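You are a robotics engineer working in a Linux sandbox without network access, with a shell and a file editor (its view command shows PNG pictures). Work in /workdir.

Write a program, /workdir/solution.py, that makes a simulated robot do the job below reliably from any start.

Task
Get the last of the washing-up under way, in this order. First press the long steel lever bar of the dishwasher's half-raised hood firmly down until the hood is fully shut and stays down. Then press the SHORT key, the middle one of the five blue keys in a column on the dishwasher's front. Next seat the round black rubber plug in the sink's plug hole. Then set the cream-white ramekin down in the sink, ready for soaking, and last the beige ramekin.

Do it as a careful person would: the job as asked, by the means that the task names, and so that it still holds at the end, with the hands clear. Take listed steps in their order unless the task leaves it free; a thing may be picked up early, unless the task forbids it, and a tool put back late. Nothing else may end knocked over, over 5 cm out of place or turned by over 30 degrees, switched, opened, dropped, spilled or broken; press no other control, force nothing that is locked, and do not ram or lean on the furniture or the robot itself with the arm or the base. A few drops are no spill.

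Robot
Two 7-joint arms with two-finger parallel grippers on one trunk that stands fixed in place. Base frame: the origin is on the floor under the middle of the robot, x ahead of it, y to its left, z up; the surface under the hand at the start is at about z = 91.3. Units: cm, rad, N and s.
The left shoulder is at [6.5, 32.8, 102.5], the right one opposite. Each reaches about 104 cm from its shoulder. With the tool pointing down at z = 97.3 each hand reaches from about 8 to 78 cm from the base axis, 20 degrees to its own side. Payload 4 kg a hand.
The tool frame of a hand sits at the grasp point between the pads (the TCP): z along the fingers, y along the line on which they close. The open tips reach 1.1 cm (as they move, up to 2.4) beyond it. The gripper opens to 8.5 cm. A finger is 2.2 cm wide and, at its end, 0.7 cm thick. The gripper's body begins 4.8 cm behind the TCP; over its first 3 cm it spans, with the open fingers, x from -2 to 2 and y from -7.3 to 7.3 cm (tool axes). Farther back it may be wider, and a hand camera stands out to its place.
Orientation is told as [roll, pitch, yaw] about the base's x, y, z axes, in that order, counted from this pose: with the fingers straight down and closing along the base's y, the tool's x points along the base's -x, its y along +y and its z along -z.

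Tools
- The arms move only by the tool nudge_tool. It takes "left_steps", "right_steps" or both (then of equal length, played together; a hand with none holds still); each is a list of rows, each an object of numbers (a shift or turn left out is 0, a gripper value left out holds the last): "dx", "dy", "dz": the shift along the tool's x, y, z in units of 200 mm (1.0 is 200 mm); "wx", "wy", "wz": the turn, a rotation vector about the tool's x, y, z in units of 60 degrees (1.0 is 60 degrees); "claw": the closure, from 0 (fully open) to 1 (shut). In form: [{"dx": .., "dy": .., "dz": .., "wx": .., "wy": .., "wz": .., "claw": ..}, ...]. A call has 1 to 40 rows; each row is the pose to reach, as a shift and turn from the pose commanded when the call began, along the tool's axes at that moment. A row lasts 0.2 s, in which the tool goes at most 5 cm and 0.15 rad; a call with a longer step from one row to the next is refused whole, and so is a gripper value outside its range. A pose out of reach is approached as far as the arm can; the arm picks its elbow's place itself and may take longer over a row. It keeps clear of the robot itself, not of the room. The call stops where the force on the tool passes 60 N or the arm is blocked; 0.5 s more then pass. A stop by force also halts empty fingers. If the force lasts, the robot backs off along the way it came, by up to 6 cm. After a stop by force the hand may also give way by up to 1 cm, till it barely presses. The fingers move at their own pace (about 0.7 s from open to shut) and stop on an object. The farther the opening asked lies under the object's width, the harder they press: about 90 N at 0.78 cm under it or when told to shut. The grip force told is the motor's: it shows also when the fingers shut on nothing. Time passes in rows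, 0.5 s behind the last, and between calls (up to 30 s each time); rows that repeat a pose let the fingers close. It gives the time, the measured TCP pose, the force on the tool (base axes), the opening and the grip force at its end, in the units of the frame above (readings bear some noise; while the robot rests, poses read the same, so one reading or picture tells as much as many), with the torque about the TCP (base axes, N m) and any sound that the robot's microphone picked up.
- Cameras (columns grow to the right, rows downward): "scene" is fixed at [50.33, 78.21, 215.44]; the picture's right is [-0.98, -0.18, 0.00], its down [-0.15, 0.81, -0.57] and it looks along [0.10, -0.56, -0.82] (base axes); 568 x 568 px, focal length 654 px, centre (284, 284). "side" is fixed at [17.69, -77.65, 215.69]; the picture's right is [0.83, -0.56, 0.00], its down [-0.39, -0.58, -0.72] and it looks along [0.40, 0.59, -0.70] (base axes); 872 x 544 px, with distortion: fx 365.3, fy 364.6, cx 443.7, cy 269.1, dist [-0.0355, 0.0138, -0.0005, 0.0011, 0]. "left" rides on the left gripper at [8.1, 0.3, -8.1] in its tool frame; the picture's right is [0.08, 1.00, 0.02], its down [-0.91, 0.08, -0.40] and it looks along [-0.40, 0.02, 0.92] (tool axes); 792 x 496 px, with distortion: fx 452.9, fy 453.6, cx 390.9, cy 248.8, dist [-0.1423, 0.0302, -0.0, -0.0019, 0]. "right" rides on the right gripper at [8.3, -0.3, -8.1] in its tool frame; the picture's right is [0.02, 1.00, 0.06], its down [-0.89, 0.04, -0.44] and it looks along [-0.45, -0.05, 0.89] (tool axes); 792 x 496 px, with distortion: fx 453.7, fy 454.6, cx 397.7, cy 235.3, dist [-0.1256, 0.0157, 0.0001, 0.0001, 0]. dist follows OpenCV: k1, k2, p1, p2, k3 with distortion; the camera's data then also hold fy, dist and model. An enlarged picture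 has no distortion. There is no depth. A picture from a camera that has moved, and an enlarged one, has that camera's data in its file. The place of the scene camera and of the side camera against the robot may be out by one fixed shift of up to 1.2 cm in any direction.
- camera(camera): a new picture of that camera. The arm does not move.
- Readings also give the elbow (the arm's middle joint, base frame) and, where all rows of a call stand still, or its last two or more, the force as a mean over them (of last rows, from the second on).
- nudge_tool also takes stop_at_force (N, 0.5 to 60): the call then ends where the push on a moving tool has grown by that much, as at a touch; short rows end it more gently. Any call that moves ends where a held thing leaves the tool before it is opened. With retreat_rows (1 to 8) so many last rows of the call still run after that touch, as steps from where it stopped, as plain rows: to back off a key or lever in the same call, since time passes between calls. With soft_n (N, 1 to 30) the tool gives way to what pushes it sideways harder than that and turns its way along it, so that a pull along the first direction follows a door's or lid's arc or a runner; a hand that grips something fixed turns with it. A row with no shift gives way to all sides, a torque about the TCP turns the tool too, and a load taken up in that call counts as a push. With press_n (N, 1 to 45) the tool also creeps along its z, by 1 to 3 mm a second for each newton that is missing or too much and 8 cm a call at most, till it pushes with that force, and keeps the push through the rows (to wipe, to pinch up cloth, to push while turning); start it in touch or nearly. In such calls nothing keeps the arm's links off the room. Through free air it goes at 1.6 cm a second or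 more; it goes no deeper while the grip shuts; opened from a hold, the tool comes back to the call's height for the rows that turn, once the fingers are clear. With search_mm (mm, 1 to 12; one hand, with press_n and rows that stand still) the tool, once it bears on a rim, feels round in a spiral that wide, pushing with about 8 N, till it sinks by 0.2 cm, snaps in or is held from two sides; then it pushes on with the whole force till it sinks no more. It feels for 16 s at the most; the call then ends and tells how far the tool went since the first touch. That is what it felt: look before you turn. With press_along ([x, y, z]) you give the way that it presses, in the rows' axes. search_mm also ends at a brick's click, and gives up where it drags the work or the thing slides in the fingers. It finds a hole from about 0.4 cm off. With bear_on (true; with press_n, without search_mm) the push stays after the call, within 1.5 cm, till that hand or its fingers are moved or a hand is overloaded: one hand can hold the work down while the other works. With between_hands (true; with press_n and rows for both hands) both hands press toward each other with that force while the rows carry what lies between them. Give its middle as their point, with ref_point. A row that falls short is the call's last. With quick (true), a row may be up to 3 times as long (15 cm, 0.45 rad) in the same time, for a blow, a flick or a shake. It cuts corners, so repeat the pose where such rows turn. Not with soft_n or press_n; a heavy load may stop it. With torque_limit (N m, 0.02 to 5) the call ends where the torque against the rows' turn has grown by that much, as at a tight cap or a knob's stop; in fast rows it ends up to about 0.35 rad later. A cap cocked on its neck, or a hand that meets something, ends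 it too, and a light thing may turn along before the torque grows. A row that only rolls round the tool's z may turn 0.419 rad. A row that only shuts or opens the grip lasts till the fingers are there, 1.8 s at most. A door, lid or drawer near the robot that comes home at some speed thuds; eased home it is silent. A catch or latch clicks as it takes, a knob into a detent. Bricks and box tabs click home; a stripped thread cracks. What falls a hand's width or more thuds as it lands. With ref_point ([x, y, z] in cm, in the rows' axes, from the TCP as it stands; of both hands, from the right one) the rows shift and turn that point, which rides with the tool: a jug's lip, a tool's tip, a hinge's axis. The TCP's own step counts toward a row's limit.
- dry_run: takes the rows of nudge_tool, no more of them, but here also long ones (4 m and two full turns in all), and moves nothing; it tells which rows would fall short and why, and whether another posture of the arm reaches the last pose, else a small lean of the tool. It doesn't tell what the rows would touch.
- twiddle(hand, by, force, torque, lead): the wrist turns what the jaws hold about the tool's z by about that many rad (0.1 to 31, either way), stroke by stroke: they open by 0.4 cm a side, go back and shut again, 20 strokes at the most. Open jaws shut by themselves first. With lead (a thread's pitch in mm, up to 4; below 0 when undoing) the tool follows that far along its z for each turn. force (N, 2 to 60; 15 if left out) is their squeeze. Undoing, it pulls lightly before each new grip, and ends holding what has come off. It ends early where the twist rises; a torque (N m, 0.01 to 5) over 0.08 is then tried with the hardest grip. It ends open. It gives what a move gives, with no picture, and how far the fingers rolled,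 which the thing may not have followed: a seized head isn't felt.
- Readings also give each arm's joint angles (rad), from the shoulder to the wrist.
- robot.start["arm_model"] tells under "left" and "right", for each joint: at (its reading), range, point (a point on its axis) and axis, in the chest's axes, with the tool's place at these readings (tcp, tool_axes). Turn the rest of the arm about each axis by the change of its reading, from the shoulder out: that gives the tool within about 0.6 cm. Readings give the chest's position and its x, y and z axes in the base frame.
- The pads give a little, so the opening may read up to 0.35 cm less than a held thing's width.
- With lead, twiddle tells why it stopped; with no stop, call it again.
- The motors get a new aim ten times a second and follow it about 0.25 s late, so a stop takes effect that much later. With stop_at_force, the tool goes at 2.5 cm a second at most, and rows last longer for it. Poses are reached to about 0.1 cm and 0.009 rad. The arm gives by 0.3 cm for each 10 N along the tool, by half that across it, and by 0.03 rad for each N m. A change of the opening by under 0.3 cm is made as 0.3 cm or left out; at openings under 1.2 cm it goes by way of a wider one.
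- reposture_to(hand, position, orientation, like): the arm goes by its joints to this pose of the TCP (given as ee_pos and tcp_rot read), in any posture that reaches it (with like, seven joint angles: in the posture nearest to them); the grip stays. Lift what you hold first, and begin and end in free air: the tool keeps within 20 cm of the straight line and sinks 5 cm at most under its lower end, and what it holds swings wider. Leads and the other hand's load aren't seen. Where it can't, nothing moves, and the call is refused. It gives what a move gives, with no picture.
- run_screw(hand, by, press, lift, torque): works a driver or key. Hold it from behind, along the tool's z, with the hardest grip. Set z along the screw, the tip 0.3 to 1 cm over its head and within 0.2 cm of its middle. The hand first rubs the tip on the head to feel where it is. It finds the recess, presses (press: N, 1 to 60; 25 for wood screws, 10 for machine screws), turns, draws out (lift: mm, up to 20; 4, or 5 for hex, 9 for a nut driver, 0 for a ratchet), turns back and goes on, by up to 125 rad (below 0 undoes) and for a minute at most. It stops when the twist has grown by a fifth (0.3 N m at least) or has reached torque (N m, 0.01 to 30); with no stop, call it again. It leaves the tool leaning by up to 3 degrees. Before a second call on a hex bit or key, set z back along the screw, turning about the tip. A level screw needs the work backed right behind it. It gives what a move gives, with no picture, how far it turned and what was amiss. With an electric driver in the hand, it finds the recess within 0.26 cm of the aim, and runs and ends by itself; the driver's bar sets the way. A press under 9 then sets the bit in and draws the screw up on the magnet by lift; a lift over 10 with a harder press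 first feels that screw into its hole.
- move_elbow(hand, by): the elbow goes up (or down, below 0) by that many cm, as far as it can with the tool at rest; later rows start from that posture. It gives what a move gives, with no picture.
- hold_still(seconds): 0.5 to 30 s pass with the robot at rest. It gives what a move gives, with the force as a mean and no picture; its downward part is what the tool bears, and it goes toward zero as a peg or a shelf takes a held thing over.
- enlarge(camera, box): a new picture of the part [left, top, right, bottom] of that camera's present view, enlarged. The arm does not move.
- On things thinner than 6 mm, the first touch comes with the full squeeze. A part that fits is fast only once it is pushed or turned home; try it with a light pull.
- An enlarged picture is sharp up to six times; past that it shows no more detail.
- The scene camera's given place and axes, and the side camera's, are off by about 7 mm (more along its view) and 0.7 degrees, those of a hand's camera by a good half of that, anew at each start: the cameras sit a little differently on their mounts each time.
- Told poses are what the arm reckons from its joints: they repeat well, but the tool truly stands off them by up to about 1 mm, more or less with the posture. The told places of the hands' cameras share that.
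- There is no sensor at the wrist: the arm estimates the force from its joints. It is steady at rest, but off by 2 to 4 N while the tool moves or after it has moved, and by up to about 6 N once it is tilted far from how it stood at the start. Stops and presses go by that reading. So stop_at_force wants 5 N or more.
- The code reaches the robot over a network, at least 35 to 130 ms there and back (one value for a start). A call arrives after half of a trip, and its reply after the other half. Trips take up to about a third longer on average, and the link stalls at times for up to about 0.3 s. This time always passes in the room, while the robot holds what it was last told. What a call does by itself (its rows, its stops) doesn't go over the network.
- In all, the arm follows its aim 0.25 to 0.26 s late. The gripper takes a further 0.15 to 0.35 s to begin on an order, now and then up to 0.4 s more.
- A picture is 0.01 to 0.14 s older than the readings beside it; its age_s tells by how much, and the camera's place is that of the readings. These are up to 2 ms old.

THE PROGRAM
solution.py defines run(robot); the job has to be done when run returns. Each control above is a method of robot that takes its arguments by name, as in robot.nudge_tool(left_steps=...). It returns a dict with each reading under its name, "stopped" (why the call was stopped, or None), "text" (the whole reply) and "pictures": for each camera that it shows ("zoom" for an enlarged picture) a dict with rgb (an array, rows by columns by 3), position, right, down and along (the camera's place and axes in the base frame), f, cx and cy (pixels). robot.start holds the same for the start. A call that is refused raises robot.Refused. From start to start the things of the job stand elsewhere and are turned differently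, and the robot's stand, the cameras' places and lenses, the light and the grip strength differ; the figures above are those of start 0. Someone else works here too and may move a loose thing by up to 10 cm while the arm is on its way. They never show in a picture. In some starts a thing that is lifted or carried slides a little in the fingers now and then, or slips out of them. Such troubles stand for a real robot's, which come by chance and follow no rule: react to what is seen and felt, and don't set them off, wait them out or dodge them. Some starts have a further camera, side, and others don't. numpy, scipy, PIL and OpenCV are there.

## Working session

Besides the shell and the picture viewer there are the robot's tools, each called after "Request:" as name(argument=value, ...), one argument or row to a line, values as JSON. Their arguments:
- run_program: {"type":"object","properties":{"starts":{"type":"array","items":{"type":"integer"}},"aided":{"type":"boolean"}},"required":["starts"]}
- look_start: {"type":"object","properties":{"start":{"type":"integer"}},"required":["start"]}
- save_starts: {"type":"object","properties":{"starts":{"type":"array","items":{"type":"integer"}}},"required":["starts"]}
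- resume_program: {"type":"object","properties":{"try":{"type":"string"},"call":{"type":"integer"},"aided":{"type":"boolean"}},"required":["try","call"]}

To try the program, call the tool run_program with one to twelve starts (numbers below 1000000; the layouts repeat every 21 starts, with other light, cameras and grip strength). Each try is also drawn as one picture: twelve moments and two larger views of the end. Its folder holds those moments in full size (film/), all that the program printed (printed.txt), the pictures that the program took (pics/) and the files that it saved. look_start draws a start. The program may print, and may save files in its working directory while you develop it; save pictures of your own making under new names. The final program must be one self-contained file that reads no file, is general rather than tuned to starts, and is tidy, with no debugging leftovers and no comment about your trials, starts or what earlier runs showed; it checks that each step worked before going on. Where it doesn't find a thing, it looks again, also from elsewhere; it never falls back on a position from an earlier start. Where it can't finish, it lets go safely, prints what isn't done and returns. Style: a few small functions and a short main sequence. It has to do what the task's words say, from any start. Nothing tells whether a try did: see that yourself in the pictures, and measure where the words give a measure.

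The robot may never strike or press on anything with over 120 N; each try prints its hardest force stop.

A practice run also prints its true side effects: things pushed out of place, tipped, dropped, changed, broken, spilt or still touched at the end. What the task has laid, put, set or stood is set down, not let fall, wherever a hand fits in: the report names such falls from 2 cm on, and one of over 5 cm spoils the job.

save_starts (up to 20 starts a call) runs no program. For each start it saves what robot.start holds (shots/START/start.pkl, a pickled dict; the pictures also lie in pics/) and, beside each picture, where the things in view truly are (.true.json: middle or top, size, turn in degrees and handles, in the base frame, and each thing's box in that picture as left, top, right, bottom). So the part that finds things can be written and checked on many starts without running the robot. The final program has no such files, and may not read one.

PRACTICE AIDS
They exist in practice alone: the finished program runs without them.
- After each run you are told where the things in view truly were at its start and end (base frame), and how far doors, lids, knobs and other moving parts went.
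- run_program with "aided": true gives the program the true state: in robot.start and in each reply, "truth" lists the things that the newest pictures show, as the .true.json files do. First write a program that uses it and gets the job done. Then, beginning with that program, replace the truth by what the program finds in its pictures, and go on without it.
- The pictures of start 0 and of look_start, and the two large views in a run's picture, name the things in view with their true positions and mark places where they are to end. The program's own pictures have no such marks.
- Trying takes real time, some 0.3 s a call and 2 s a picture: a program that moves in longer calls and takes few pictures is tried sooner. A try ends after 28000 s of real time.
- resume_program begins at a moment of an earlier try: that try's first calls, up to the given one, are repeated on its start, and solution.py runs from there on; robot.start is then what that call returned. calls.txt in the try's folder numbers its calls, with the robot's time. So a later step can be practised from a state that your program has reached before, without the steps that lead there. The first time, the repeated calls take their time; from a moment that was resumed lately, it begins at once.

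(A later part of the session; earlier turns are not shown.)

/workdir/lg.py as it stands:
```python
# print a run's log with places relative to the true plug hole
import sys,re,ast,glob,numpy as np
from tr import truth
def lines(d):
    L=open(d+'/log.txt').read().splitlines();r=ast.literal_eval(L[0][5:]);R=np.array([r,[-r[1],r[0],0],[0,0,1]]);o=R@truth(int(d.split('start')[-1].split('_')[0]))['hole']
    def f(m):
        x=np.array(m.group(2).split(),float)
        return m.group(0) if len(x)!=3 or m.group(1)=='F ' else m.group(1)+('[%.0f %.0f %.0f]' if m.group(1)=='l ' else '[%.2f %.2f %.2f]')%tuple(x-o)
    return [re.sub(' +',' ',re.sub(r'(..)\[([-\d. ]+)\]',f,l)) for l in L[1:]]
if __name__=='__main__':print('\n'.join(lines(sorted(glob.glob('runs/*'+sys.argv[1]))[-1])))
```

Request:
run_program(
  starts=[54,55,56,57,58,59,60,61,62,73,94,74],
)

```text
start 54: the program ran to its end; ended at 303 s after 163 calls; force stops 0; side effects: none; picture: runs/011_start54/film.png
truly, at the start (base frame, cm): hood handle middle [95.2, 22.1, 151.4], turned to 30.0 degrees (shut 0.0, open 60.0); short wash key middle [62.6, 17.3, 68.4], slid to -0.0 (shut 0.0, open 0.2); sink plug middle [39.8, -66.0, 92.1], turned -141.0 degrees; plug hole top [57.5, -43.3, 61.8], turned -141.0 degrees; ramekin middle [22.2, -43.0, 92.2], turned 36.0 degrees; sink top [57.5, -43.3, 61.8], turned -141.0 degrees; ramekin middle [31.5, -55.7, 92.2], turned 49.0 degrees; microfibre cloth middle [40.5, -25.7, 91.5], its own corners [[41.4, -13.8, 89.6], [40.8, -14.5, 91.3], [52.1, -27.0, 89.0], [51.1, -25.9, 87.6]], 46% lying open; microfibre cloth middle [52.0, -17.3, 91.3], its own corners [[49.6, -7.1, 90.8], [50.5, -8.3, 93.1], [61.2, -20.7, 89.6], [59.9, -17.1, 87.0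]], 48% lying open; scouring sponge middle [62.2, -8.5, 92.9]
truly, at the end (base frame, cm): hood handle middle [99.0, 17.3, 125.4], turned to -0.0 degrees (shut 0.0, open 60.0); short wash key middle [62.6, 17.3, 68.4], slid to -0.0 (shut 0.0, open 0.2); sink plug middle [57.4, -43.3, 63.2], turned -83.0 degrees; plug hole top [57.5, -43.3, 61.8], turned -141.0 degrees; ramekin middle [45.5, -47.5, 63.3], turned 43.0 degrees; sink top [57.5, -43.3, 61.8], turned -141.0 degrees; ramekin middle [53.2, -54.1, 63.3], turned 56.0 degrees; drain key middle [62.6, 17.3, 73.6], slid to -0.0 (shut 0.0, open 0.2); long wash key middle [62.6, 17.3, 71.0], slid to -0.0 (shut 0.0, open 0.2); rinse key middle [62.6, 17.3, 65.9], slid to -0.0 (shut 0.0, open 0.2); power key middle [62.6, 17.3, 63.1], slid to -0.0 (shut 0.0, open 0.2); microfibre cloth middle [40.5, -25.7, 91.5], its own corners [[41.4, -13.8, 89.6], [40.8, -14.5, 91.3], [52.1, -27.0, 89.0], [51.1, -25.9, 87.6]], 46% lying open; spray tap spout middle [67.0, -64.9, 126.8], turned to 0.0 degrees (shut 0.0, open 60.0); microfibre cloth middle [52.0, -17.3, 91.3], its own corners [[49.6, -7.1, 90.8], [50.5, -8.3, 93.1], [61.2, -20.7, 89.6], [59.9, -17.1, 87.0]], 48% lying open; chrysanthemum head middle [65.9, 76.3, 67.9], turned -161.0 degrees; stopcock stop tap middle [53.6, -84.7, 118.4], turned to 85.0 degrees (shut 0.0, open 85.0)
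truly, parts that move: hood handle turns from 0 (shut) to 60 (open) degrees: 30 at the start, -0 to 30 on the way, -0 at the end; short wash key slides from 0 (shut) to 2 (open) mm: -0 at the start, -0 to 2 on the way, -0 at the end; drain key slides from 0 (shut) to 2 (open) mm: -0 at the start, -0 to -0 on the way, -0 at the end; long wash key slides from 0 (shut) to 2 (open) mm: -0 at the start, -0 to -0 on the way, -0 at the end; rinse key slides from 0 (shut) to 2 (open) mm: -0 at the start, -0 to -0 on the way, -0 at the end; power key slides from 0 (shut) to 2 (open) mm: -0 at the start, -0 to -0 on the way, -0 at the end; bin lid turns from 0 (shut) to 93 (open) degrees: 13.7 at the start, 13.7 to 13.7 on the way, 13.7 at the end; right slide block turns from -2 (shut) to 62 (open) degrees: 30 at the start, -0 to 30 on the way, -0 at the end

start 55: the program ran to its end; ended at 329 s after 180 calls; force stops 0; side effects: none; picture: runs/011_start55/film.png
truly, at the start (base frame, cm): hood handle middle [91.6, 16.2, 152.3], turned to 30.0 degrees (shut 0.0, open 60.0); short wash key middle [59.0, 11.3, 69.3], slid to -0.0 (shut 0.0, open 0.2); sink plug middle [52.4, -91.2, 93.0], turned 80.0 degrees; plug hole top [54.0, -49.3, 62.6], turned -141.0 degrees; ramekin middle [22.3, -54.5, 93.1], turned -129.0 degrees; sink top [54.0, -49.3, 62.6], turned -141.0 degrees; ramekin middle [30.3, -64.9, 93.1], turned -137.0 degrees; microfibre cloth middle [37.0, -31.7, 92.4], its own corners [[37.8, -19.8, 90.5], [37.3, -20.6, 92.2], [48.6, -33.0, 89.9], [47.6, -31.9, 88.5]], 46% lying open; microfibre cloth middle [48.5, -23.3, 92.2], its own corners [[46.0, -13.1, 91.7], [46.9, -14.3, 93.9], [57.7, -26.7, 90.5], [56.4, -23.1, 87.9]],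 48% lying open; scouring sponge middle [58.7, -14.5, 93.8]; overflow pipe middle [5.4, -62.2, 102.6], turned 156.0 degrees
truly, at the end (base frame, cm): hood handle middle [95.4, 11.4, 126.3], turned to -0.0 degrees (shut 0.0, open 60.0); short wash key middle [59.0, 11.3, 69.3], slid to -0.0 (shut 0.0, open 0.2); sink plug middle [53.9, -49.3, 64.1], turned 138.0 degrees; plug hole top [54.0, -49.3, 62.6], turned -141.0 degrees; ramekin middle [42.1, -53.7, 64.2], turned -120.0 degrees; sink top [54.0, -49.3, 62.6], turned -141.0 degrees; ramekin middle [49.8, -60.2, 64.2], turned -130.0 degrees; drain key middle [59.0, 11.3, 74.5], slid to -0.0 (shut 0.0, open 0.2); long wash key middle [59.0, 11.3, 71.9], slid to -0.0 (shut 0.0, open 0.2); rinse key middle [59.0, 11.3, 66.7], slid to -0.0 (shut 0.0, open 0.2); power key middle [59.0, 11.3, 63.9], slid to -0.0 (shut 0.0, open 0.2); microfibre cloth middle [37.0, -31.7, 92.4], its own corners [[37.8, -19.8, 90.5], [37.3, -20.6, 92.2], [48.6, -33.0, 89.9], [47.6, -31.9, 88.5]], 46% lying open; lid middle [14.0, -75.6, 104.7], turned -138.0 degrees; overflow pipe middle [5.4, -62.2, 102.6], turned 156.0 degrees; chrysanthemum head middle [70.7, 51.7, 67.0], turned -149.0 degrees; stain powder tub middle [14.0, -75.6, 98.5], turned -138.0 degrees
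truly, parts that move: hood handle turns from 0 (shut) to 60 (open) degrees: 30 at the start, -0 to 30 on the way, -0 at the end; short wash key slides from 0 (shut) to 2 (open) mm: -0 at the start, -0 to 2 on the way, -0 at the end; drain key slides from 0 (shut) to 2 (open) mm: -0 at the start, -0 to -0 on the way, -0 at the end; long wash key slides from 0 (shut) to 2 (open) mm: -0 at the start, -0 to -0 on the way, -0 at the end; rinse key slides from 0 (shut) to 2 (open) mm: -0 at the start, -0 to -0 on the way, -0 at the end; power key slides from 0 (shut) to 2 (open) mm: -0 at the start, -0 to -0 on the way, -0 at the end; right slide block turns from -2 (shut) to 62 (open) degrees: 30 at the start, -0 to 30 on the way, -0 at the end; dishwasher hood slides from 0 (shut) to 495 (open) mm: 243.8 at the start, 0.3 to 243.8 on the way, 0.3 at the end

start 56: the program ran to its end; ended at 310 s after 166 calls; force stops 0; side effects: none; picture: runs/011_start56/film.png
truly, at the start (base frame, cm): hood handle middle [93.4, 28.8, 151.4], turned to 30.0 degrees (shut 0.0, open 60.0); short wash key middle [61.2, 21.6, 68.4], slid to -0.0 (shut 0.0, open 0.2); sink plug middle [57.6, -76.6, 92.0], turned -89.0 degrees; plug hole top [60.4, -39.2, 61.7], turned -137.0 degrees; ramekin middle [32.1, -50.0, 92.1], turned -136.0 degrees; sink top [60.4, -39.2, 61.7], turned -137.0 degrees; ramekin middle [39.9, -58.6, 92.1], turned -141.0 degrees; microfibre cloth middle [42.2, -22.8, 91.5], its own corners [[42.2, -10.8, 89.5], [41.7, -11.6, 91.2], [53.9, -23.3, 88.9], [52.8, -22.3, 87.5]], 46% lying open; microfibre cloth middle [53.1, -13.6, 91.3], its own corners [[49.9, -3.6, 90.7], [50.9, -4.7, 93.0], [62.5, -16.4, 89.6], [60.9, -12.8, 87.0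]], 48% lying open; tumbler middle [11.3, -54.2, 95.9], turned 126.0 degrees; scouring sponge middle [62.7, -4.1, 92.9]; mug middle [23.4, -72.3, 96.0], turned -44.0 degrees
truly, at the end (base frame, cm): hood handle middle [97.5, 24.3, 125.3], turned to -0.0 degrees (shut 0.0, open 60.0); short wash key middle [61.2, 21.6, 68.4], slid to -0.0 (shut 0.0, open 0.2); sink plug middle [60.4, -39.3, 63.2], turned -30.0 degrees; plug hole top [60.4, -39.2, 61.7], turned -137.0 degrees; ramekin middle [48.8, -44.3, 63.2], turned -135.0 degrees; sink top [60.4, -39.2, 61.7], turned -137.0 degrees; ramekin middle [57.3, -49.5, 63.2], turned -135.0 degrees; drain key middle [61.2, 21.6, 73.6], slid to -0.0 (shut 0.0, open 0.2); long wash key middle [61.2, 21.6, 71.0], slid to -0.0 (shut 0.0, open 0.2); rinse key middle [61.2, 21.6, 65.8], slid to -0.0 (shut 0.0, open 0.2); power key middle [61.2, 21.6, 63.0], slid to -0.0 (shut 0.0, open 0.2); microfibre cloth middle [42.2, -22.8, 91.5], its own corners [[42.2, -10.8, 89.5], [41.7, -11.6, 91.2], [53.9, -23.3, 88.9], [52.8, -22.3, 87.5]], 46% lying open; tumbler middle [11.3, -54.2, 95.9], turned 126.0 degrees; spray tap spout middle [71.4, -60.0, 126.8], turned to 0.0 degrees (shut 0.0, open 60.0); mug middle [23.4, -72.3, 96.0], turned -44.0 degrees; crumpled paper towel middle [69.7, 73.5, 67.0], turned -145.0 degrees
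truly, parts that move: hood handle turns from 0 (shut) to 60 (open) degrees: 30 at the start, -0 to 30 on the way, -0 at the end; short wash key slides from 0 (shut) to 2 (open) mm: -0 at the start, -0 to 2 on the way, -0 at the end; drain key slides from 0 (shut) to 2 (open) mm: -0 at the start, -0 to -0 on the way, -0 at the end; long wash key slides from 0 (shut) to 2 (open) mm: -0 at the start, -0 to -0 on the way, -0 at the end; rinse key slides from 0 (shut) to 2 (open) mm: -0 at the start, -0 to -0 on the way, -0 at the end; power key slides from 0 (shut) to 2 (open) mm: -0 at the start, -0 to -0 on the way, -0 at the end; right slide block turns from -2 (shut) to 62 (open) degrees: 30 at the start, -0 to 30 on the way, -0 at the end; dishwasher hood slides from 0 (shut) to 495 (open) mm: 243.8 at the start, 0.3 to 243.8 on the way, 0.3 at the end

start 57: the program ran to its end; ended at 308 s after 163 calls; force stops 0; side effects: none; picture: runs/011_start57/film.png
truly, at the start (base frame, cm): hood handle middle [94.6, 47.5, 152.4], turned to 30.0 degrees (shut 0.0, open 60.0); short wash key middle [63.6, 36.4, 69.4], slid to -0.0 (shut 0.0, open 0.2); sink plug middle [61.6, -53.3, 93.1], turned 132.0 degrees; plug hole top [70.3, -24.0, 62.7], turned -130.0 degrees; ramekin middle [35.1, -30.4, 93.1], turned 15.0 degrees; sink top [70.3, -24.0, 62.7], turned -130.0 degrees; ramekin middle [50.5, -44.3, 93.1], turned -130.0 degrees; microfibre cloth middle [50.2, -10.0, 92.5], its own corners [[48.7, 1.8, 90.5], [48.4, 1.0, 92.3], [61.9, -9.1, 90.0], [60.6, -8.2, 88.5]], 46% lying open; lid middle [40.1, -66.6, 120.4], turned -20.0 degrees; machine detergent can middle [40.1, -66.6, 106.8], turned -20.0 degrees; scouring sponge middle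 [68.2, 11.1, 93.9]
truly, at the end (base frame, cm): hood handle middle [99.2, 43.6, 126.3], turned to -0.0 degrees (shut 0.0, open 60.0); short wash key middle [63.6, 36.4, 69.4], slid to -0.0 (shut 0.0, open 0.2); sink plug middle [70.5, -24.0, 64.2], turned -169.0 degrees; plug hole top [70.3, -24.0, 62.7], turned -130.0 degrees; ramekin middle [59.3, -30.6, 64.2], turned 23.0 degrees; sink top [70.3, -24.0, 62.7], turned -130.0 degrees; ramekin middle [70.9, -35.2, 64.2], turned -126.0 degrees; drain key middle [63.6, 36.4, 74.6], slid to -0.0 (shut 0.0, open 0.2); long wash key middle [63.6, 36.4, 72.0], slid to -0.0 (shut 0.0, open 0.2); rinse key middle [63.6, 36.4, 66.8], slid to -0.0 (shut 0.0, open 0.2); power key middle [63.6, 36.4, 64.0], slid to -0.0 (shut 0.0, open 0.2); microfibre cloth middle [50.2, -10.0, 92.5], its own corners [[48.7, 1.8, 90.5], [48.4, 1.0, 92.3], [61.9, -9.1, 90.0], [60.6, -8.2, 88.5]], 46% lying open; lid middle [40.1, -66.6, 120.4], turned -20.0 degrees; machine detergent can middle [40.1, -66.6, 106.8], turned -20.0 degrees; spray tap spout middle [83.8, -43.3, 127.8], turned to 0.0 degrees (shut 0.0, open 60.0); microfibre cloth middle [59.9, 0.4, 92.3], its own corners [[55.5, 10.0, 91.7], [56.6, 9.0, 94.0], [69.5, -1.1, 90.6], [67.6, 2.2, 88.0]], 48% lying open
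truly, parts that move: hood handle turns from 0 (shut) to 60 (open) degrees: 30 at the start, -0 to 30 on the way, -0 at the end; short wash key slides from 0 (shut) to 2 (open) mm: -0 at the start, -0 to 2 on the way, -0 at the end; drain key slides from 0 (shut) to 2 (open) mm: -0 at the start, -0 to -0 on the way, -0 at the end; long wash key slides from 0 (shut) to 2 (open) mm: -0 at the start, -0 to -0 on the way, -0 at the end; rinse key slides from 0 (shut) to 2 (open) mm: -0 at the start, -0 to -0 on the way, -0 at the end; power key slides from 0 (shut) to 2 (open) mm: -0 at the start, -0 to -0 on the way, -0 at the end; right slide block turns from -2 (shut) to 62 (open) degrees: 30 at the start, -0 to 30 on the way, -0 at the end; dishwasher hood slides from 0 (shut) to 495 (open) mm: 243.8 at the start, 0.3 to 243.8 on the way, 0.3 at the end

start 58: the program ran to its end; ended at 301 s after 163 calls; force stops 0; side effects: none; picture: runs/011_start58/film.png
truly, at the start (base frame, cm): hood handle middle [98.9, 32.4, 152.9], turned to 30.0 degrees (shut 0.0, open 60.0); short wash key middle [67.0, 24.1, 70.0], slid to -0.0 (shut 0.0, open 0.2); sink plug middle [55.2, -62.9, 93.6], turned -58.0 degrees; plug hole top [68.4, -36.7, 63.3], turned -135.0 degrees; ramekin middle [36.2, -43.7, 93.7], turned -121.0 degrees; sink top [68.4, -36.7, 63.3], turned -135.0 degrees; ramekin middle [44.9, -53.1, 93.7], turned -136.0 degrees; microfibre cloth middle [49.7, -21.0, 93.0], its own corners [[49.2, -9.1, 91.1], [48.8, -9.9, 92.8], [61.3, -21.1, 90.5], [60.2, -20.1, 89.1]], 46% lying open; microfibre cloth middle [60.2, -11.5, 92.8], its own corners [[56.7, -1.5, 92.3], [57.7, -2.6, 94.6], [69.7, -13.9, 91.1], [68.0, -10.4, 88.5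]], 48% lying open
truly, at the end (base frame, cm): hood handle middle [103.2, 28.0, 126.9], turned to -0.0 degrees (shut 0.0, open 60.0); short wash key middle [67.0, 24.1, 70.0], slid to -0.0 (shut 0.0, open 0.2); sink plug middle [68.4, -36.6, 64.8], turned 0.0 degrees; plug hole top [68.4, -36.7, 63.3], turned -135.0 degrees; ramekin middle [56.8, -42.3, 64.8], turned -114.0 degrees; sink top [68.4, -36.7, 63.3], turned -135.0 degrees; ramekin middle [66.7, -49.3, 64.8], turned -129.0 degrees; drain key middle [67.0, 24.1, 75.2], slid to -0.0 (shut 0.0, open 0.2); long wash key middle [67.0, 24.1, 72.6], slid to -0.0 (shut 0.0, open 0.2); rinse key middle [67.0, 24.1, 67.4], slid to -0.0 (shut 0.0, open 0.2); chrysanthemum head middle [73.6, 60.2, 67.4], turned -142.0 degrees; power key middle [67.0, 24.1, 64.6], slid to -0.0 (shut 0.0, open 0.2); wilted leaves middle [66.3, 66.3, 66.4], turned -143.0 degrees; microfibre cloth middle [49.7, -21.0, 93.0], its own corners [[49.2, -9.1, 91.1], [48.8, -9.9, 92.8], [61.3, -21.1, 90.5], [60.2, -20.1, 89.1]], 46% lying open; wilted flower middle [80.2, 62.8, 66.7], turned -144.0 degrees; crumpled paper towel middle [70.9, 71.6, 68.7], turned -143.0 degrees
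truly, parts that move: hood handle turns from 0 (shut) to 60 (open) degrees: 30 at the start, -0 to 30 on the way, -0 at the end; short wash key slides from 0 (shut) to 2 (open) mm: -0 at the start, -0 to 2 on the way, -0 at the end; drain key slides from 0 (shut) to 2 (open) mm: -0 at the start, -0 to -0 on the way, -0 at the end; long wash key slides from 0 (shut) to 2 (open) mm: -0 at the start, -0 to -0 on the way, -0 at the end; rinse key slides from 0 (shut) to 2 (open) mm: -0 at the start, -0 to -0 on the way, -0 at the end; power key slides from 0 (shut) to 2 (open) mm: -0 at the start, -0 to -0 on the way, -0 at the end; right slide block turns from -2 (shut) to 62 (open) degrees: 30 at the start, -0 to 30 on the way, -0 at the end; dishwasher hood slides from 0 (shut) to 495 (open) mm: 243.8 at the start, 0.3 to 243.8 on the way, 0.3 at the end

start 59: the program ran to its end; ended at 300 s after 163 calls; force stops 0; side effects: none; picture: runs/011_start59/film.png
truly, at the start (base frame, cm): hood handle middle [100.9, 29.2, 151.6], turned to 30.0 degrees (shut 0.0, open 60.0); short wash key middle [68.7, 22.4, 68.7], slid to -0.0 (shut 0.0, open 0.2); sink plug middle [54.2, -65.6, 92.3], turned -138.0 degrees; plug hole top [67.3, -38.4, 62.0], turned -138.0 degrees; ramekin middle [37.3, -47.3, 92.4], turned -138.0 degrees; sink top [67.3, -38.4, 62.0], turned -138.0 degrees; ramekin middle [45.3, -56.2, 92.4], turned -140.0 degrees; microfibre cloth middle [49.3, -21.9, 91.8], its own corners [[49.4, -10.0, 89.8], [48.9, -10.7, 91.5], [60.9, -22.5, 89.2], [59.9, -21.5, 87.8]], 46% lying open; funnel middle [25.8, -64.7, 98.3], turned -169.0 degrees; microfibre cloth middle [60.3, -12.8, 91.6], its own corners [[57.2, -2.8, 91.0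], [58.1, -3.9, 93.3], [69.6, -15.6, 89.9], [68.1, -12.1, 87.2]], 48% lying open
truly, at the end (base frame, cm): hood handle middle [105.0, 24.7, 125.6], turned to -0.0 degrees (shut 0.0, open 60.0); short wash key middle [68.7, 22.4, 68.7], slid to -0.0 (shut 0.0, open 0.2); sink plug middle [67.4, -38.6, 63.4], turned -81.0 degrees; plug hole top [67.3, -38.4, 62.0], turned -138.0 degrees; ramekin middle [57.2, -42.4, 63.5], turned -70.0 degrees; sink top [67.3, -38.4, 62.0], turned -138.0 degrees; ramekin middle [66.6, -49.7, 63.5], turned -134.0 degrees; drain key middle [68.7, 22.4, 73.9], slid to -0.0 (shut 0.0, open 0.2); long wash key middle [68.7, 22.4, 71.3], slid to -0.0 (shut 0.0, open 0.2); rinse key middle [68.7, 22.4, 66.1], slid to -0.0 (shut 0.0, open 0.2); power key middle [68.7, 22.4, 63.3], slid to -0.0 (shut 0.0, open 0.2); microfibre cloth middle [49.3, -21.9, 91.8], its own corners [[49.4, -10.0, 89.8], [48.9, -10.7, 91.5], [60.9, -22.5, 89.2], [59.9, -21.5, 87.8]], 46% lying open; chrysanthemum head middle [77.8, 63.5, 66.4], turned -145.0 degrees; funnel middle [25.8, -64.7, 98.3], turned -169.0 degrees; spray tap spout middle [78.2, -59.3, 127.1], turned to 0.0 degrees (shut 0.0, open 60.0); wilted flower middle [84.6, 66.0, 65.6], turned -145.0 degrees
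truly, parts that move: hood handle turns from 0 (shut) to 60 (open) degrees: 30 at the start, -0 to 30 on the way, -0 at the end; short wash key slides from 0 (shut) to 2 (open) mm: -0 at the start, -0 to 2 on the way, -0 at the end; drain key slides from 0 (shut) to 2 (open) mm: -0 at the start, -0 to -0 on the way, -0 at the end; long wash key slides from 0 (shut) to 2 (open) mm: -0 at the start, -0 to -0 on the way, -0 at the end; rinse key slides from 0 (shut) to 2 (open) mm: -0 at the start, -0 to -0 on the way, -0 at the end; power key slides from 0 (shut) to 2 (open) mm: -0 at the start, -0 to -0 on the way, -0 at the end; right slide block turns from -2 (shut) to 62 (open) degrees: 30 at the start, -0 to 30 on the way, -0 at the end; dishwasher hood slides from 0 (shut) to 495 (open) mm: 193.6 at the start, 0.3 to 193.6 on the way, 0.3 at the end

start 60: the program ran to its end; ended at 331 s after 186 calls; force stops 0; side effects: none; picture: runs/011_start60/film.png
truly, at the start (base frame, cm): hood handle middle [100.3, 25.2, 151.8], turned to 30.0 degrees (shut 0.0, open 60.0); short wash key middle [67.8, 19.9, 68.8], slid to -0.0 (shut 0.0, open 0.2); sink plug middle [63.0, -73.7, 92.4], turned 167.0 degrees; plug hole top [63.7, -40.8, 62.1], turned -140.0 degrees; ramekin middle [35.4, -50.9, 92.5], turned -29.0 degrees; sink top [63.7, -40.8, 62.1], turned -140.0 degrees; ramekin middle [45.9, -63.7, 92.5], turned -135.0 degrees; microfibre cloth middle [46.4, -23.4, 91.9], its own corners [[47.1, -11.6, 89.9], [46.6, -12.3, 91.6], [58.0, -24.6, 89.3], [57.0, -23.5, 87.9]], 46% lying open; microfibre cloth middle [57.8, -14.9, 91.7], its own corners [[55.2, -4.7, 91.1], [56.1, -5.9, 93.4], [67.0, -18.2, 90.0], [65.7, -14.5, 87.4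]], 48% lying open; mug middle [12.2, -56.8, 96.4], turned -158.0 degrees; mug middle [34.3, -75.9, 96.4], turned -54.0 degrees
truly, at the end (base frame, cm): hood handle middle [104.2, 20.5, 125.7], turned to -0.0 degrees (shut 0.0, open 60.0); short wash key middle [67.8, 19.9, 68.8], slid to -0.0 (shut 0.0, open 0.2); sink plug middle [63.8, -40.8, 63.5], turned -141.0 degrees; plug hole top [63.7, -40.8, 62.1], turned -140.0 degrees; ramekin middle [53.2, -44.2, 63.6], turned 32.0 degrees; sink top [63.7, -40.8, 62.1], turned -140.0 degrees; ramekin middle [62.4, -52.0, 63.6], turned -128.0 degrees; drain key middle [67.8, 19.9, 74.0], slid to -0.0 (shut 0.0, open 0.2); long wash key middle [67.8, 19.9, 71.4], slid to -0.0 (shut 0.0, open 0.2); rinse key middle [67.8, 19.9, 66.2], slid to -0.0 (shut 0.0, open 0.2); power key middle [67.8, 19.9, 63.4], slid to -0.0 (shut 0.0, open 0.2); microfibre cloth middle [46.4, -23.4, 91.9], its own corners [[47.1, -11.6, 89.9], [46.6, -12.3, 91.6], [58.0, -24.6, 89.3], [57.0, -23.5, 87.9]], 46% lying open; mug middle [34.3, -75.9, 96.4], turned -54.0 degrees; mug middle [12.2, -56.8, 96.4], turned -158.0 degrees; spray tap spout middle [73.5, -62.2, 127.2], turned to 0.0 degrees (shut 0.0, open 60.0); microfibre cloth middle [57.8, -14.9, 91.7], its own corners [[55.2, -4.7, 91.1], [56.1, -5.9, 93.4], [67.0, -18.2, 90.0], [65.7, -14.5, 87.4]], 48% lying open
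truly, parts that move: hood handle turns from 0 (shut) to 60 (open) degrees: 30 at the start, -0 to 30 on the way, -0 at the end; short wash key slides from 0 (shut) to 2 (open) mm: -0 at the start, -0 to 1.8 on the way, -0 at the end; drain key slides from 0 (shut) to 2 (open) mm: -0 at the start, -0 to -0 on the way, -0 at the end; long wash key slides from 0 (shut) to 2 (open) mm: -0 at the start, -0 to -0 on the way, -0 at the end; rinse key slides from 0 (shut) to 2 (open) mm: -0 at the start, -0 to -0 on the way, -0 at the end; power key slides from 0 (shut) to 2 (open) mm: -0 at the start, -0 to -0 on the way, -0 at the end; right slide block turns from -2 (shut) to 62 (open) degrees: 30 at the start, -0 to 30 on the way, -0 at the end; dishwasher hood slides from 0 (shut) to 495 (open) mm: 141.5 at the start, 0.3 to 141.5 on the way, 0.3 at the end

start 61: the program ran to its end; ended at 361 s after 202 calls; force stops 0; side effects: none; picture: runs/011_start61/film.png
truly, at the start (base frame, cm): hood handle middle [91.3, 37.3, 151.4], turned to 30.0 degrees (shut 0.0, open 60.0); short wash key middle [59.9, 27.1, 68.4], slid to -0.0 (shut 0.0, open 0.2); sink plug middle [74.0, -68.7, 92.1], turned 148.0 degrees; plug hole top [65.0, -33.5, 61.7], turned -132.0 degrees; ramekin middle [29.7, -38.0, 92.1], turned -161.0 degrees; sink top [65.0, -33.5, 61.7], turned -132.0 degrees; ramekin middle [53.3, -60.7, 92.1], turned 149.0 degrees; microfibre cloth middle [45.3, -19.0, 91.5], its own corners [[44.2, -7.1, 89.6], [43.8, -7.9, 91.3], [57.0, -18.4, 89.0], [55.8, -17.5, 87.5]], 46% lying open; microfibre cloth middle [55.3, -8.8, 91.3], its own corners [[51.1, 0.9, 90.8], [52.2, -0.2, 93.0], [64.9, -10.6, 89.6], [63.0, -7.3, 87.0]],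 48% lying open; tumbler middle [42.4, -70.6, 95.9], turned -41.0 degrees
truly, at the end (base frame, cm): hood handle middle [95.8, 33.2, 125.4], turned to -0.0 degrees (shut 0.0, open 60.0); short wash key middle [59.9, 27.1, 68.4], slid to -0.0 (shut 0.0, open 0.2); sink plug middle [65.1, -33.6, 63.2], turned -153.0 degrees; plug hole top [65.0, -33.5, 61.7], turned -132.0 degrees; ramekin middle [53.7, -39.7, 63.2], turned -153.0 degrees; sink top [65.0, -33.5, 61.7], turned -132.0 degrees; ramekin middle [65.6, -44.8, 63.2], turned 158.0 degrees; drain key middle [59.9, 27.1, 73.6], slid to -0.0 (shut 0.0, open 0.2); long wash key middle [59.9, 27.1, 71.0], slid to -0.0 (shut 0.0, open 0.2); rinse key middle [59.9, 27.1, 65.8], slid to -0.0 (shut 0.0, open 0.2); power key middle [59.9, 27.1, 63.0], slid to -0.0 (shut 0.0, open 0.2); microfibre cloth middle [45.3, -19.0, 91.5], its own corners [[44.2, -7.1, 89.6], [43.8, -7.9, 91.3], [57.0, -18.4, 89.0], [55.8, -17.5, 87.5]], 46% lying open; tumbler middle [42.4, -70.6, 95.9], turned -41.0 degrees; spray tap spout middle [78.0, -53.2, 126.8], turned to 0.0 degrees (shut 0.0, open 60.0); microfibre cloth middle [55.3, -8.8, 91.3], its own corners [[51.1, 0.9, 90.8], [52.2, -0.2, 93.0], [64.9, -10.6, 89.6], [63.0, -7.3, 87.0]], 48% lying open; wilted leaves middle [60.1, 82.4, 65.3], turned -146.0 degrees
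truly, parts that move: hood handle turns from 0 (shut) to 60 (open) degrees: 30 at the start, -0 to 30 on the way, -0 at the end; short wash key slides from 0 (shut) to 2 (open) mm: -0 at the start, -0 to 1.1 on the way, -0 at the end; drain key slides from 0 (shut) to 2 (open) mm: -0 at the start, -0 to -0 on the way, -0 at the end; long wash key slides from 0 (shut) to 2 (open) mm: -0 at the start, -0 to -0 on the way, -0 at the end; rinse key slides from 0 (shut) to 2 (open) mm: -0 at the start, -0 to -0 on the way, -0 at the end; power key slides from 0 (shut) to 2 (open) mm: -0 at the start, -0 to -0 on the way, -0 at the end; right slide block turns from -2 (shut) to 62 (open) degrees: 30 at the start, -0 to 30 on the way, -0 at the end; dishwasher hood slides from 0 (shut) to 495 (open) mm: 243.8 at the start, 0.3 to 243.8 on the way, 0.3 at the end

start 62: the program ran to its end; ended at 332 s after 184 calls; force stops 0; side effects: none; picture: runs/011_start62/film.png
truly, at the start (base frame, cm): hood handle middle [92.6, 31.7, 151.7], turned to 30.0 degrees (shut 0.0, open 60.0); short wash key middle [60.7, 23.7, 68.7], slid to -0.0 (shut 0.0, open 0.2); sink plug middle [65.7, -76.8, 92.4], turned -146.0 degrees; plug hole top [61.5, -37.1, 62.0], turned -136.0 degrees; ramekin middle [33.1, -48.4, 92.4], turned -134.0 degrees; sink top [61.5, -37.1, 62.0], turned -136.0 degrees; ramekin middle [43.4, -59.0, 92.4], turned -151.0 degrees; microfibre cloth middle [42.9, -21.3, 91.8], its own corners [[42.6, -9.4, 89.9], [42.1, -10.1, 91.6], [54.6, -21.5, 89.3], [53.5, -20.5, 87.8]], 46% lying open; microfibre cloth middle [53.6, -11.8, 91.6], its own corners [[50.1, -1.9, 91.0], [51.1, -3.0, 93.3], [63.0, -14.3, 89.9], [61.4, -10.8,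 87.3]], 48% lying open; funnel middle [8.6, -58.8, 97.7], turned -26.0 degrees
truly, at the end (base frame, cm): hood handle middle [96.9, 27.3, 125.7], turned to -0.0 degrees (shut 0.0, open 60.0); short wash key middle [60.7, 23.7, 68.7], slid to -0.0 (shut 0.0, open 0.2); sink plug middle [61.5, -37.3, 63.5], turned -86.0 degrees; plug hole top [61.5, -37.1, 62.0], turned -136.0 degrees; ramekin middle [50.0, -42.5, 63.5], turned -126.0 degrees; sink top [61.5, -37.1, 62.0], turned -136.0 degrees; ramekin middle [61.3, -48.5, 63.5], turned -137.0 degrees; drain key middle [60.7, 23.7, 73.9], slid to -0.0 (shut 0.0, open 0.2); long wash key middle [60.7, 23.7, 71.3], slid to -0.0 (shut 0.0, open 0.2); rinse key middle [60.7, 23.7, 66.1], slid to -0.0 (shut 0.0, open 0.2); power key middle [60.7, 23.7, 63.3], slid to -0.0 (shut 0.0, open 0.2); microfibre cloth middle [42.9, -21.3, 91.8], its own corners [[42.6, -9.4, 89.9], [42.1, -10.1, 91.6], [54.6, -21.5, 89.3], [53.5, -20.5, 87.8]], 46% lying open; chrysanthemum head middle [68.3, 65.0, 66.4], turned -143.0 degrees; wilted leaves middle [61.0, 71.5, 65.4], turned -143.0 degrees; wilted flower middle [75.0, 67.8, 65.6], turned -143.0 degrees; spray tap spout middle [73.1, -57.7, 127.1], turned to 0.0 degrees (shut 0.0, open 60.0)
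truly, parts that move: hood handle turns from 0 (shut) to 60 (open) degrees: 30 at the start, -0 to 30 on the way, -0 at the end; short wash key slides from 0 (shut) to 2 (open) mm: -0 at the start, -0 to 2 on the way, -0 at the end; drain key slides from 0 (shut) to 2 (open) mm: -0 at the start, -0 to -0 on the way, -0 at the end; long wash key slides from 0 (shut) to 2 (open) mm: -0 at the start, -0 to -0 on the way, -0 at the end; rinse key slides from 0 (shut) to 2 (open) mm: -0 at the start, -0 to -0 on the way, -0 at the end; power key slides from 0 (shut) to 2 (open) mm: -0 at the start, -0 to -0 on the way, -0 at the end; right slide block turns from -2 (shut) to 62 (open) degrees: 30 at the start, -0 to 30 on the way, -0 at the end; dishwasher hood slides from 0 (shut) to 495 (open) mm: 243.8 at the start, 0.3 to 243.8 on the way, 0.3 at the end

start 73: the program ran to its end; ended at 339 s after 187 calls; force stops 0; side effects: none; picture: runs/011_start73/film.png
truly, at the start (base frame, cm): hood handle middle [92.3, 41.6, 151.6], turned to 30.0 degrees (shut 0.0, open 60.0); short wash key middle [60.9, 31.5, 68.6], slid to -0.0 (shut 0.0, open 0.2); sink plug middle [80.6, -60.0, 92.2], turned -3.0 degrees; plug hole top [65.7, -29.1, 61.9], turned -132.0 degrees; ramekin middle [42.3, -46.0, 92.3], turned -134.0 degrees; sink top [65.7, -29.1, 61.9], turned -132.0 degrees; ramekin middle [51.4, -54.2, 92.3], turned -132.0 degrees; microfibre cloth middle [46.1, -14.5, 91.7], its own corners [[45.0, -2.6, 89.7], [44.6, -3.4, 91.4], [57.8, -13.9, 89.2], [56.6, -13.0, 87.7]], 46% lying open; lid middle [19.7, -58.1, 103.9], turned -59.0 degrees; stain powder tub middle [19.7, -58.1, 97.8], turned -59.0 degrees; microfibre cloth middle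 [56.1, -4.4, 91.5], its own corners [[52.0, 5.3, 90.9], [53.1, 4.3, 93.2], [65.7, -6.2, 89.8], [63.8, -2.9, 87.2]], 48% lying open; scouring sponge middle [64.8, 6.0, 93.1]
truly, at the end (base frame, cm): hood handle middle [96.8, 37.5, 125.5], turned to -0.0 degrees (shut 0.0, open 60.0); short wash key middle [60.9, 31.5, 68.6], slid to -0.0 (shut 0.0, open 0.2); sink plug middle [65.9, -28.9, 63.3], turned 63.0 degrees; plug hole top [65.7, -29.1, 61.9], turned -132.0 degrees; ramekin middle [57.0, -35.1, 63.4], turned -110.0 degrees; sink top [65.7, -29.1, 61.9], turned -132.0 degrees; ramekin middle [66.1, -40.4, 63.4], turned -123.0 degrees; drain key middle [60.9, 31.5, 73.8], slid to -0.0 (shut 0.0, open 0.2); long wash key middle [60.9, 31.5, 71.2], slid to -0.0 (shut 0.0, open 0.2); rinse key middle [60.9, 31.5, 66.0], slid to -0.0 (shut 0.0, open 0.2); power key middle [60.9, 31.5, 63.2], slid to -0.0 (shut 0.0, open 0.2); microfibre cloth middle [46.1, -14.5, 91.7], its own corners [[45.0, -2.6, 89.7], [44.6, -3.4, 91.4], [57.8, -13.9, 89.2], [56.6, -13.0, 87.7]], 46% lying open; lid middle [19.7, -58.1, 103.9], turned -59.0 degrees; stain powder tub middle [19.7, -58.1, 97.8], turned -59.0 degrees; spray tap spout middle [78.7, -48.8, 127.0], turned to 0.0 degrees (shut 0.0, open 60.0); microfibre cloth middle [56.1, -4.4, 91.5], its own corners [[52.0, 5.3, 90.9], [53.1, 4.3, 93.2], [65.7, -6.2, 89.8], [63.8, -2.9, 87.2]], 48% lying open
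truly, parts that move: hood handle turns from 0 (shut) to 60 (open) degrees: 30 at the start, -0 to 30 on the way, -0 at the end; short wash key slides from 0 (shut) to 2 (open) mm: -0 at the start, -0 to 1.5 on the way, -0 at the end; drain key slides from 0 (shut) to 2 (open) mm: -0 at the start, -0 to -0 on the way, -0 at the end; long wash key slides from 0 (shut) to 2 (open) mm: -0 at the start, -0 to -0 on the way, -0 at the end; rinse key slides from 0 (shut) to 2 (open) mm: -0 at the start, -0 to -0 on the way, -0 at the end; power key slides from 0 (shut) to 2 (open) mm: -0 at the start, -0 to -0 on the way, -0 at the end; right slide block turns from -2 (shut) to 62 (open) degrees: 30 at the start, -0 to 30 on the way, -0 at the end; dishwasher hood slides from 0 (shut) to 495 (open) mm: 243.8 at the start, 0.3 to 243.8 on the way, 0.3 at the end

start 94: the program ran to its end; ended at 335 s after 187 calls; force stops 0; side effects: none; picture: runs/011_start94/film.png
truly, at the start (base frame, cm): hood handle middle [92.3, 41.6, 151.6], turned to 30.0 degrees (shut 0.0, open 60.0); short wash key middle [60.9, 31.5, 68.6], slid to -0.0 (shut 0.0, open 0.2); sink plug middle [80.6, -60.0, 92.2], turned -3.0 degrees; plug hole top [65.7, -29.1, 61.9], turned -132.0 degrees; ramekin middle [42.3, -46.0, 92.3], turned -134.0 degrees; sink top [65.7, -29.1, 61.9], turned -132.0 degrees; ramekin middle [51.4, -54.2, 92.3], turned -132.0 degrees; microfibre cloth middle [46.1, -14.5, 91.7], its own corners [[45.0, -2.6, 89.7], [44.6, -3.4, 91.4], [57.8, -13.9, 89.2], [56.6, -13.0, 87.7]], 46% lying open; lid middle [17.7, -56.0, 103.9], turned -59.0 degrees; stain powder tub middle [17.7, -56.0, 97.8], turned -59.0 degrees; microfibre cloth middle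 [56.1, -4.4, 91.5], its own corners [[52.0, 5.3, 90.9], [53.1, 4.3, 93.2], [65.7, -6.2, 89.8], [63.8, -2.9, 87.2]], 48% lying open; scouring sponge middle [64.8, 6.0, 93.1]
truly, at the end (base frame, cm): hood handle middle [96.8, 37.5, 125.5], turned to -0.0 degrees (shut 0.0, open 60.0); short wash key middle [60.9, 31.5, 68.6], slid to -0.0 (shut 0.0, open 0.2); sink plug middle [65.9, -29.1, 63.3], turned 60.0 degrees; plug hole top [65.7, -29.1, 61.9], turned -132.0 degrees; ramekin middle [57.3, -35.3, 63.4], turned -109.0 degrees; sink top [65.7, -29.1, 61.9], turned -132.0 degrees; ramekin middle [66.2, -40.3, 63.4], turned -128.0 degrees; drain key middle [60.9, 31.5, 73.8], slid to -0.0 (shut 0.0, open 0.2); long wash key middle [60.9, 31.5, 71.2], slid to -0.0 (shut 0.0, open 0.2); rinse key middle [60.9, 31.5, 66.0], slid to -0.0 (shut 0.0, open 0.2); power key middle [60.9, 31.5, 63.2], slid to -0.0 (shut 0.0, open 0.2); microfibre cloth middle [46.1, -14.5, 91.7], its own corners [[45.0, -2.6, 89.7], [44.6, -3.4, 91.4], [57.8, -13.9, 89.2], [56.6, -13.0, 87.7]], 46% lying open; lid middle [17.7, -56.0, 103.9], turned -59.0 degrees; spray tap spout middle [78.7, -48.8, 127.0], turned to 0.0 degrees (shut 0.0, open 60.0); stain powder tub middle [17.7, -56.0, 97.8], turned -59.0 degrees; microfibre cloth middle [56.1, -4.4, 91.5], its own corners [[52.0, 5.3, 90.9], [53.1, 4.3, 93.2], [65.7, -6.2, 89.8], [63.8, -2.9, 87.2]], 48% lying open
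truly, parts that move: hood handle turns from 0 (shut) to 60 (open) degrees: 30 at the start, -0 to 30 on the way, -0 at the end; short wash key slides from 0 (shut) to 2 (open) mm: -0 at the start, -0 to 2 on the way, -0 at the end; drain key slides from 0 (shut) to 2 (open) mm: -0 at the start, -0 to -0 on the way, -0 at the end; long wash key slides from 0 (shut) to 2 (open) mm: -0 at the start, -0 to -0 on the way, -0 at the end; rinse key slides from 0 (shut) to 2 (open) mm: -0 at the start, -0 to -0 on the way, -0 at the end; power key slides from 0 (shut) to 2 (open) mm: -0 at the start, -0 to -0 on the way, -0 at the end; right slide block turns from -2 (shut) to 62 (open) degrees: 30 at the start, -0 to 30 on the way, -0 at the end; dishwasher hood slides from 0 (shut) to 495 (open) mm: 243.8 at the start, 0.3 to 243.8 on the way, 0.3 at the end

start 74: the program ran to its end; ended at 334 s after 181 calls; force stops 0; side effects: none; picture: runs/011_start74/film.png
truly, at the start (base frame, cm): hood handle middle [93.7, 44.8, 151.7], turned to 30.0 degrees (shut 0.0, open 60.0); short wash key middle [62.9, 32.9, 68.8], slid to -0.0 (shut 0.0, open 0.2); sink plug middle [85.5, -53.6, 92.4], turned -139.0 degrees; plug hole top [71.2, -27.3, 62.1], turned -129.0 degrees; ramekin middle [45.8, -43.0, 92.5], turned 49.0 degrees; sink top [71.2, -27.3, 62.1], turned -129.0 degrees; ramekin middle [56.3, -51.6, 92.5], turned -135.0 degrees; cutlery basket middle [29.0, -54.2, 97.9], turned -133.0 degrees; microfibre cloth middle [50.8, -13.8, 91.9], its own corners [[49.0, -2.1, 89.9], [48.7, -2.9, 91.6], [62.4, -12.6, 89.3], [61.2, -11.8, 87.9]], 46% lying open; mug middle [44.5, -68.5, 96.4], turned 26.0 degrees; microfibre cloth middle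 [60.2, -3.2, 91.6], its own corners [[55.5, 6.3, 91.1], [56.7, 5.3, 93.4], [69.9, -4.5, 89.9], [67.8, -1.2, 87.3]], 48% lying open; scouring sponge middle [68.2, 7.7, 93.3]
truly, at the end (base frame, cm): hood handle middle [98.4, 41.0, 125.7], turned to -0.0 degrees (shut 0.0, open 60.0); short wash key middle [62.9, 32.9, 68.8], slid to -0.0 (shut 0.0, open 0.2); sink plug middle [71.3, -27.4, 63.5], turned -81.0 degrees; plug hole top [71.2, -27.3, 62.1], turned -129.0 degrees; ramekin middle [67.9, -37.6, 63.6], turned 57.0 degrees; sink top [71.2, -27.3, 62.1], turned -129.0 degrees; ramekin middle [81.4, -30.7, 63.6], turned -103.0 degrees; drain key middle [62.9, 32.9, 74.0], slid to -0.0 (shut 0.0, open 0.2); long wash key middle [62.9, 32.9, 71.4], slid to -0.0 (shut 0.0, open 0.2); rinse key middle [62.9, 32.9, 66.2], slid to -0.0 (shut 0.0, open 0.2); power key middle [62.9, 32.9, 63.4], slid to -0.0 (shut 0.0, open 0.2); microfibre cloth middle [50.8, -13.8, 91.9], its own corners [[49.0, -2.1, 89.9], [48.7, -2.9, 91.6], [62.4, -12.6, 89.3], [61.2, -11.8, 87.9]], 46% lying open; chrysanthemum head middle [65.5, 74.9, 66.5], turned -136.0 degrees; wilted leaves middle [57.4, 80.5, 65.4], turned -136.0 degrees; cutlery basket middle [29.0, -54.2, 97.9], turned -133.0 degrees; wilted flower middle [71.8, 78.5, 65.5], turned -136.0 degrees
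truly, parts that move: hood handle turns from 0 (shut) to 60 (open) degrees: 30 at the start, -0 to 30 on the way, -0 at the end; short wash key slides from 0 (shut) to 2 (open) mm: -0 at the start, -0 to 2 on the way, -0 at the end; drain key slides from 0 (shut) to 2 (open) mm: -0 at the start, -0 to -0 on the way, -0 at the end; long wash key slides from 0 (shut) to 2 (open) mm: -0 at the start, -0 to -0 on the way, -0 at the end; rinse key slides from 0 (shut) to 2 (open) mm: -0 at the start, -0 to -0 on the way, -0 at the end; power key slides from 0 (shut) to 2 (open) mm: -0 at the start, -0 to -0 on the way, -0 at the end; right slide block turns from -2 (shut) to 62 (open) degrees: 30 at the start, -0 to 30 on the way, -0 at the end; dishwasher hood slides from 0 (shut) to 495 (open) mm: 243.8 at the start, 0.3 to 243.8 on the way, 0.3 at the end
```

```bash
cd /workdir && python3 sm.py 011
```

```text
011_start54 STOP@41l thud@41 click@55 n3 P(.78 @6.7,-28.0 t14) F-7. -9. 33.@112 P(.85 @-0.2,-0.1 t25) C(.82 @-22.2,-27.5 t0) C(.83 @-4.5,-11.9 t0) B(.91 @-6.4,-28.0 t1) B(.88 @5.6,-10.1 t20) 
011_start55 reach@44l click@55 n2 search P(.86 @31.4,-27.4 t58) P(.91 @25.1,-22.2 t32) P(.82 @-0.0,-0.1 t25) C(.86 @-15.7,-27.9 t0) C(.82 @-4.3,-11.9 t0) B(.90 @-2.6,-28.3 t7) B(.88 @5.8,-10.1 t20) 
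011_start56 thud@41 click@55 n2 search P(.93 @25.6,-27.5 t32) P(.86 @0.1,-0.1 t25) C(.89 @-11.2,-28.1 t0) C(.81 @-4.4,-12.1 t0) B(.91 @0.5,-28.4 t9) B(.88 @5.5,-9.6 t20) 
011_start57 STOP@41l click@55 n3 P(.80 @12.3,-28.1 t26) F-9. -7. 27.@112 P(.89 @0.3,0.2 t25) C(.80 @-22.6,-27.6 t0) C(.78 @-4.1,-12.0 t0) B(.90 @-1.9,-28.4 t12) B(.86 @7.8,-8.3 t25) 
011_start58 STOP@41l thud@41 click@55 n3 P(.76 @9.0,-27.9 t24) F-7. -6. 29.@112 P(.85 @-0.2,0.1 t25) C(.89 @-17.8,-27.6 t0) C(.80 @-4.3,-11.9 t0) B(.91 @-5.1,-28.1 t10) B(.89 @7.7,-10.0 t20) 
011_start59 STOP@41l click@55 n3 P(.78 @11.5,-28.1 t25) F -7. -11. 33.@112 P(.88 @0.4,0.1 t25) C(.89 @-13.3,-28.2 t1) C(.82 @-4.0,-10.2 t0) B(.90 @-1.4,-28.3 t13) B(.87 @8.0,-8.1 t25) 
011_start60 LEFT@41 click@55 n2 search P(.93 @27.2,-26.6 t58) P(.89 @25.0,-22.2 t32) F-10. -5. 31.@135 P(.90 @0.1,0.0 t25) C(.90 @-9.9,-28.3 t1) C(.82 @-4.1,-10.2 t0) B(.91 @6.6,-28.4 t17) B(.88 @7.9,-8.1 t25) 
011_start61 thud@41 click, click@55 n1 search search P(.94 @30.0,-20.3 t61) P(.92 @25.1,-22.3 t32) F-6. -7. 29.@136 P(.90 @0.1,-0.1 t25) search C(.81 @-23.1,-27.1 t0) C(.79 @-4.6,-12.2 t0) B(.89 @9.6,-28.2 t22) B(.86 @7.8,-8.5 t25) 
011_start62 thud@41 click@55 n2 search P(.93 @31.4,-24.5 t58) P(.92 @25.3,-22.1 t32) P(.86 @0.1,-0.1 t25) C(.89 @-11.4,-28.2 t0) C(.81 @-4.1,-12.1 t0) B(.90 @3.4,-28.3 t12) B(.85 @8.1,-8.1 t25) 
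011_start73 STOP@41l click, click@55 n2 search P(.59 @31.7,-13.0 t76) P(.89 @25.0,-21.9 t32) F-6. -9. 31.@133 P(.90 @-0.1,0.2 t25) C(.90 @-6.0,-28.1 t5) C(.86 @-2.6,-10.3 t5) B(.90 @1.9,-28.2 t13) B(.86 @7.8,-8.1 t25) 
011_start74 STOP@41l click@55 n2 search P(.69 @27.4,-11.7 t76) P(.91 @25.2,-22.3 t32) F-7. -7. 31.@130 P(.87 @0.2,-0.1 t25) C(.86 @-9.9,-28.2 t8) C(.87 @3.9,-10.3 t15) B(.88 @2.3,-28.5 t20) B(.86 @10.2,3.7 t30) 
011_start94 STOP@41l thud@41 click@55 n2 search P(.62 @31.5,-13.1 t76) F-8. 2. -0.@113 P(.92 @25.4,-21.9 t32) F -8. -10. 32.@133 P(.89 @0.1,0.1 t25) C(.89 @-5.9,-28.2 t5) C(.83 @-2.2,-10.3 t5) B(.90 @2.1,-28.3 t13) B(.85 @7.9,-8.0 t25) 
```

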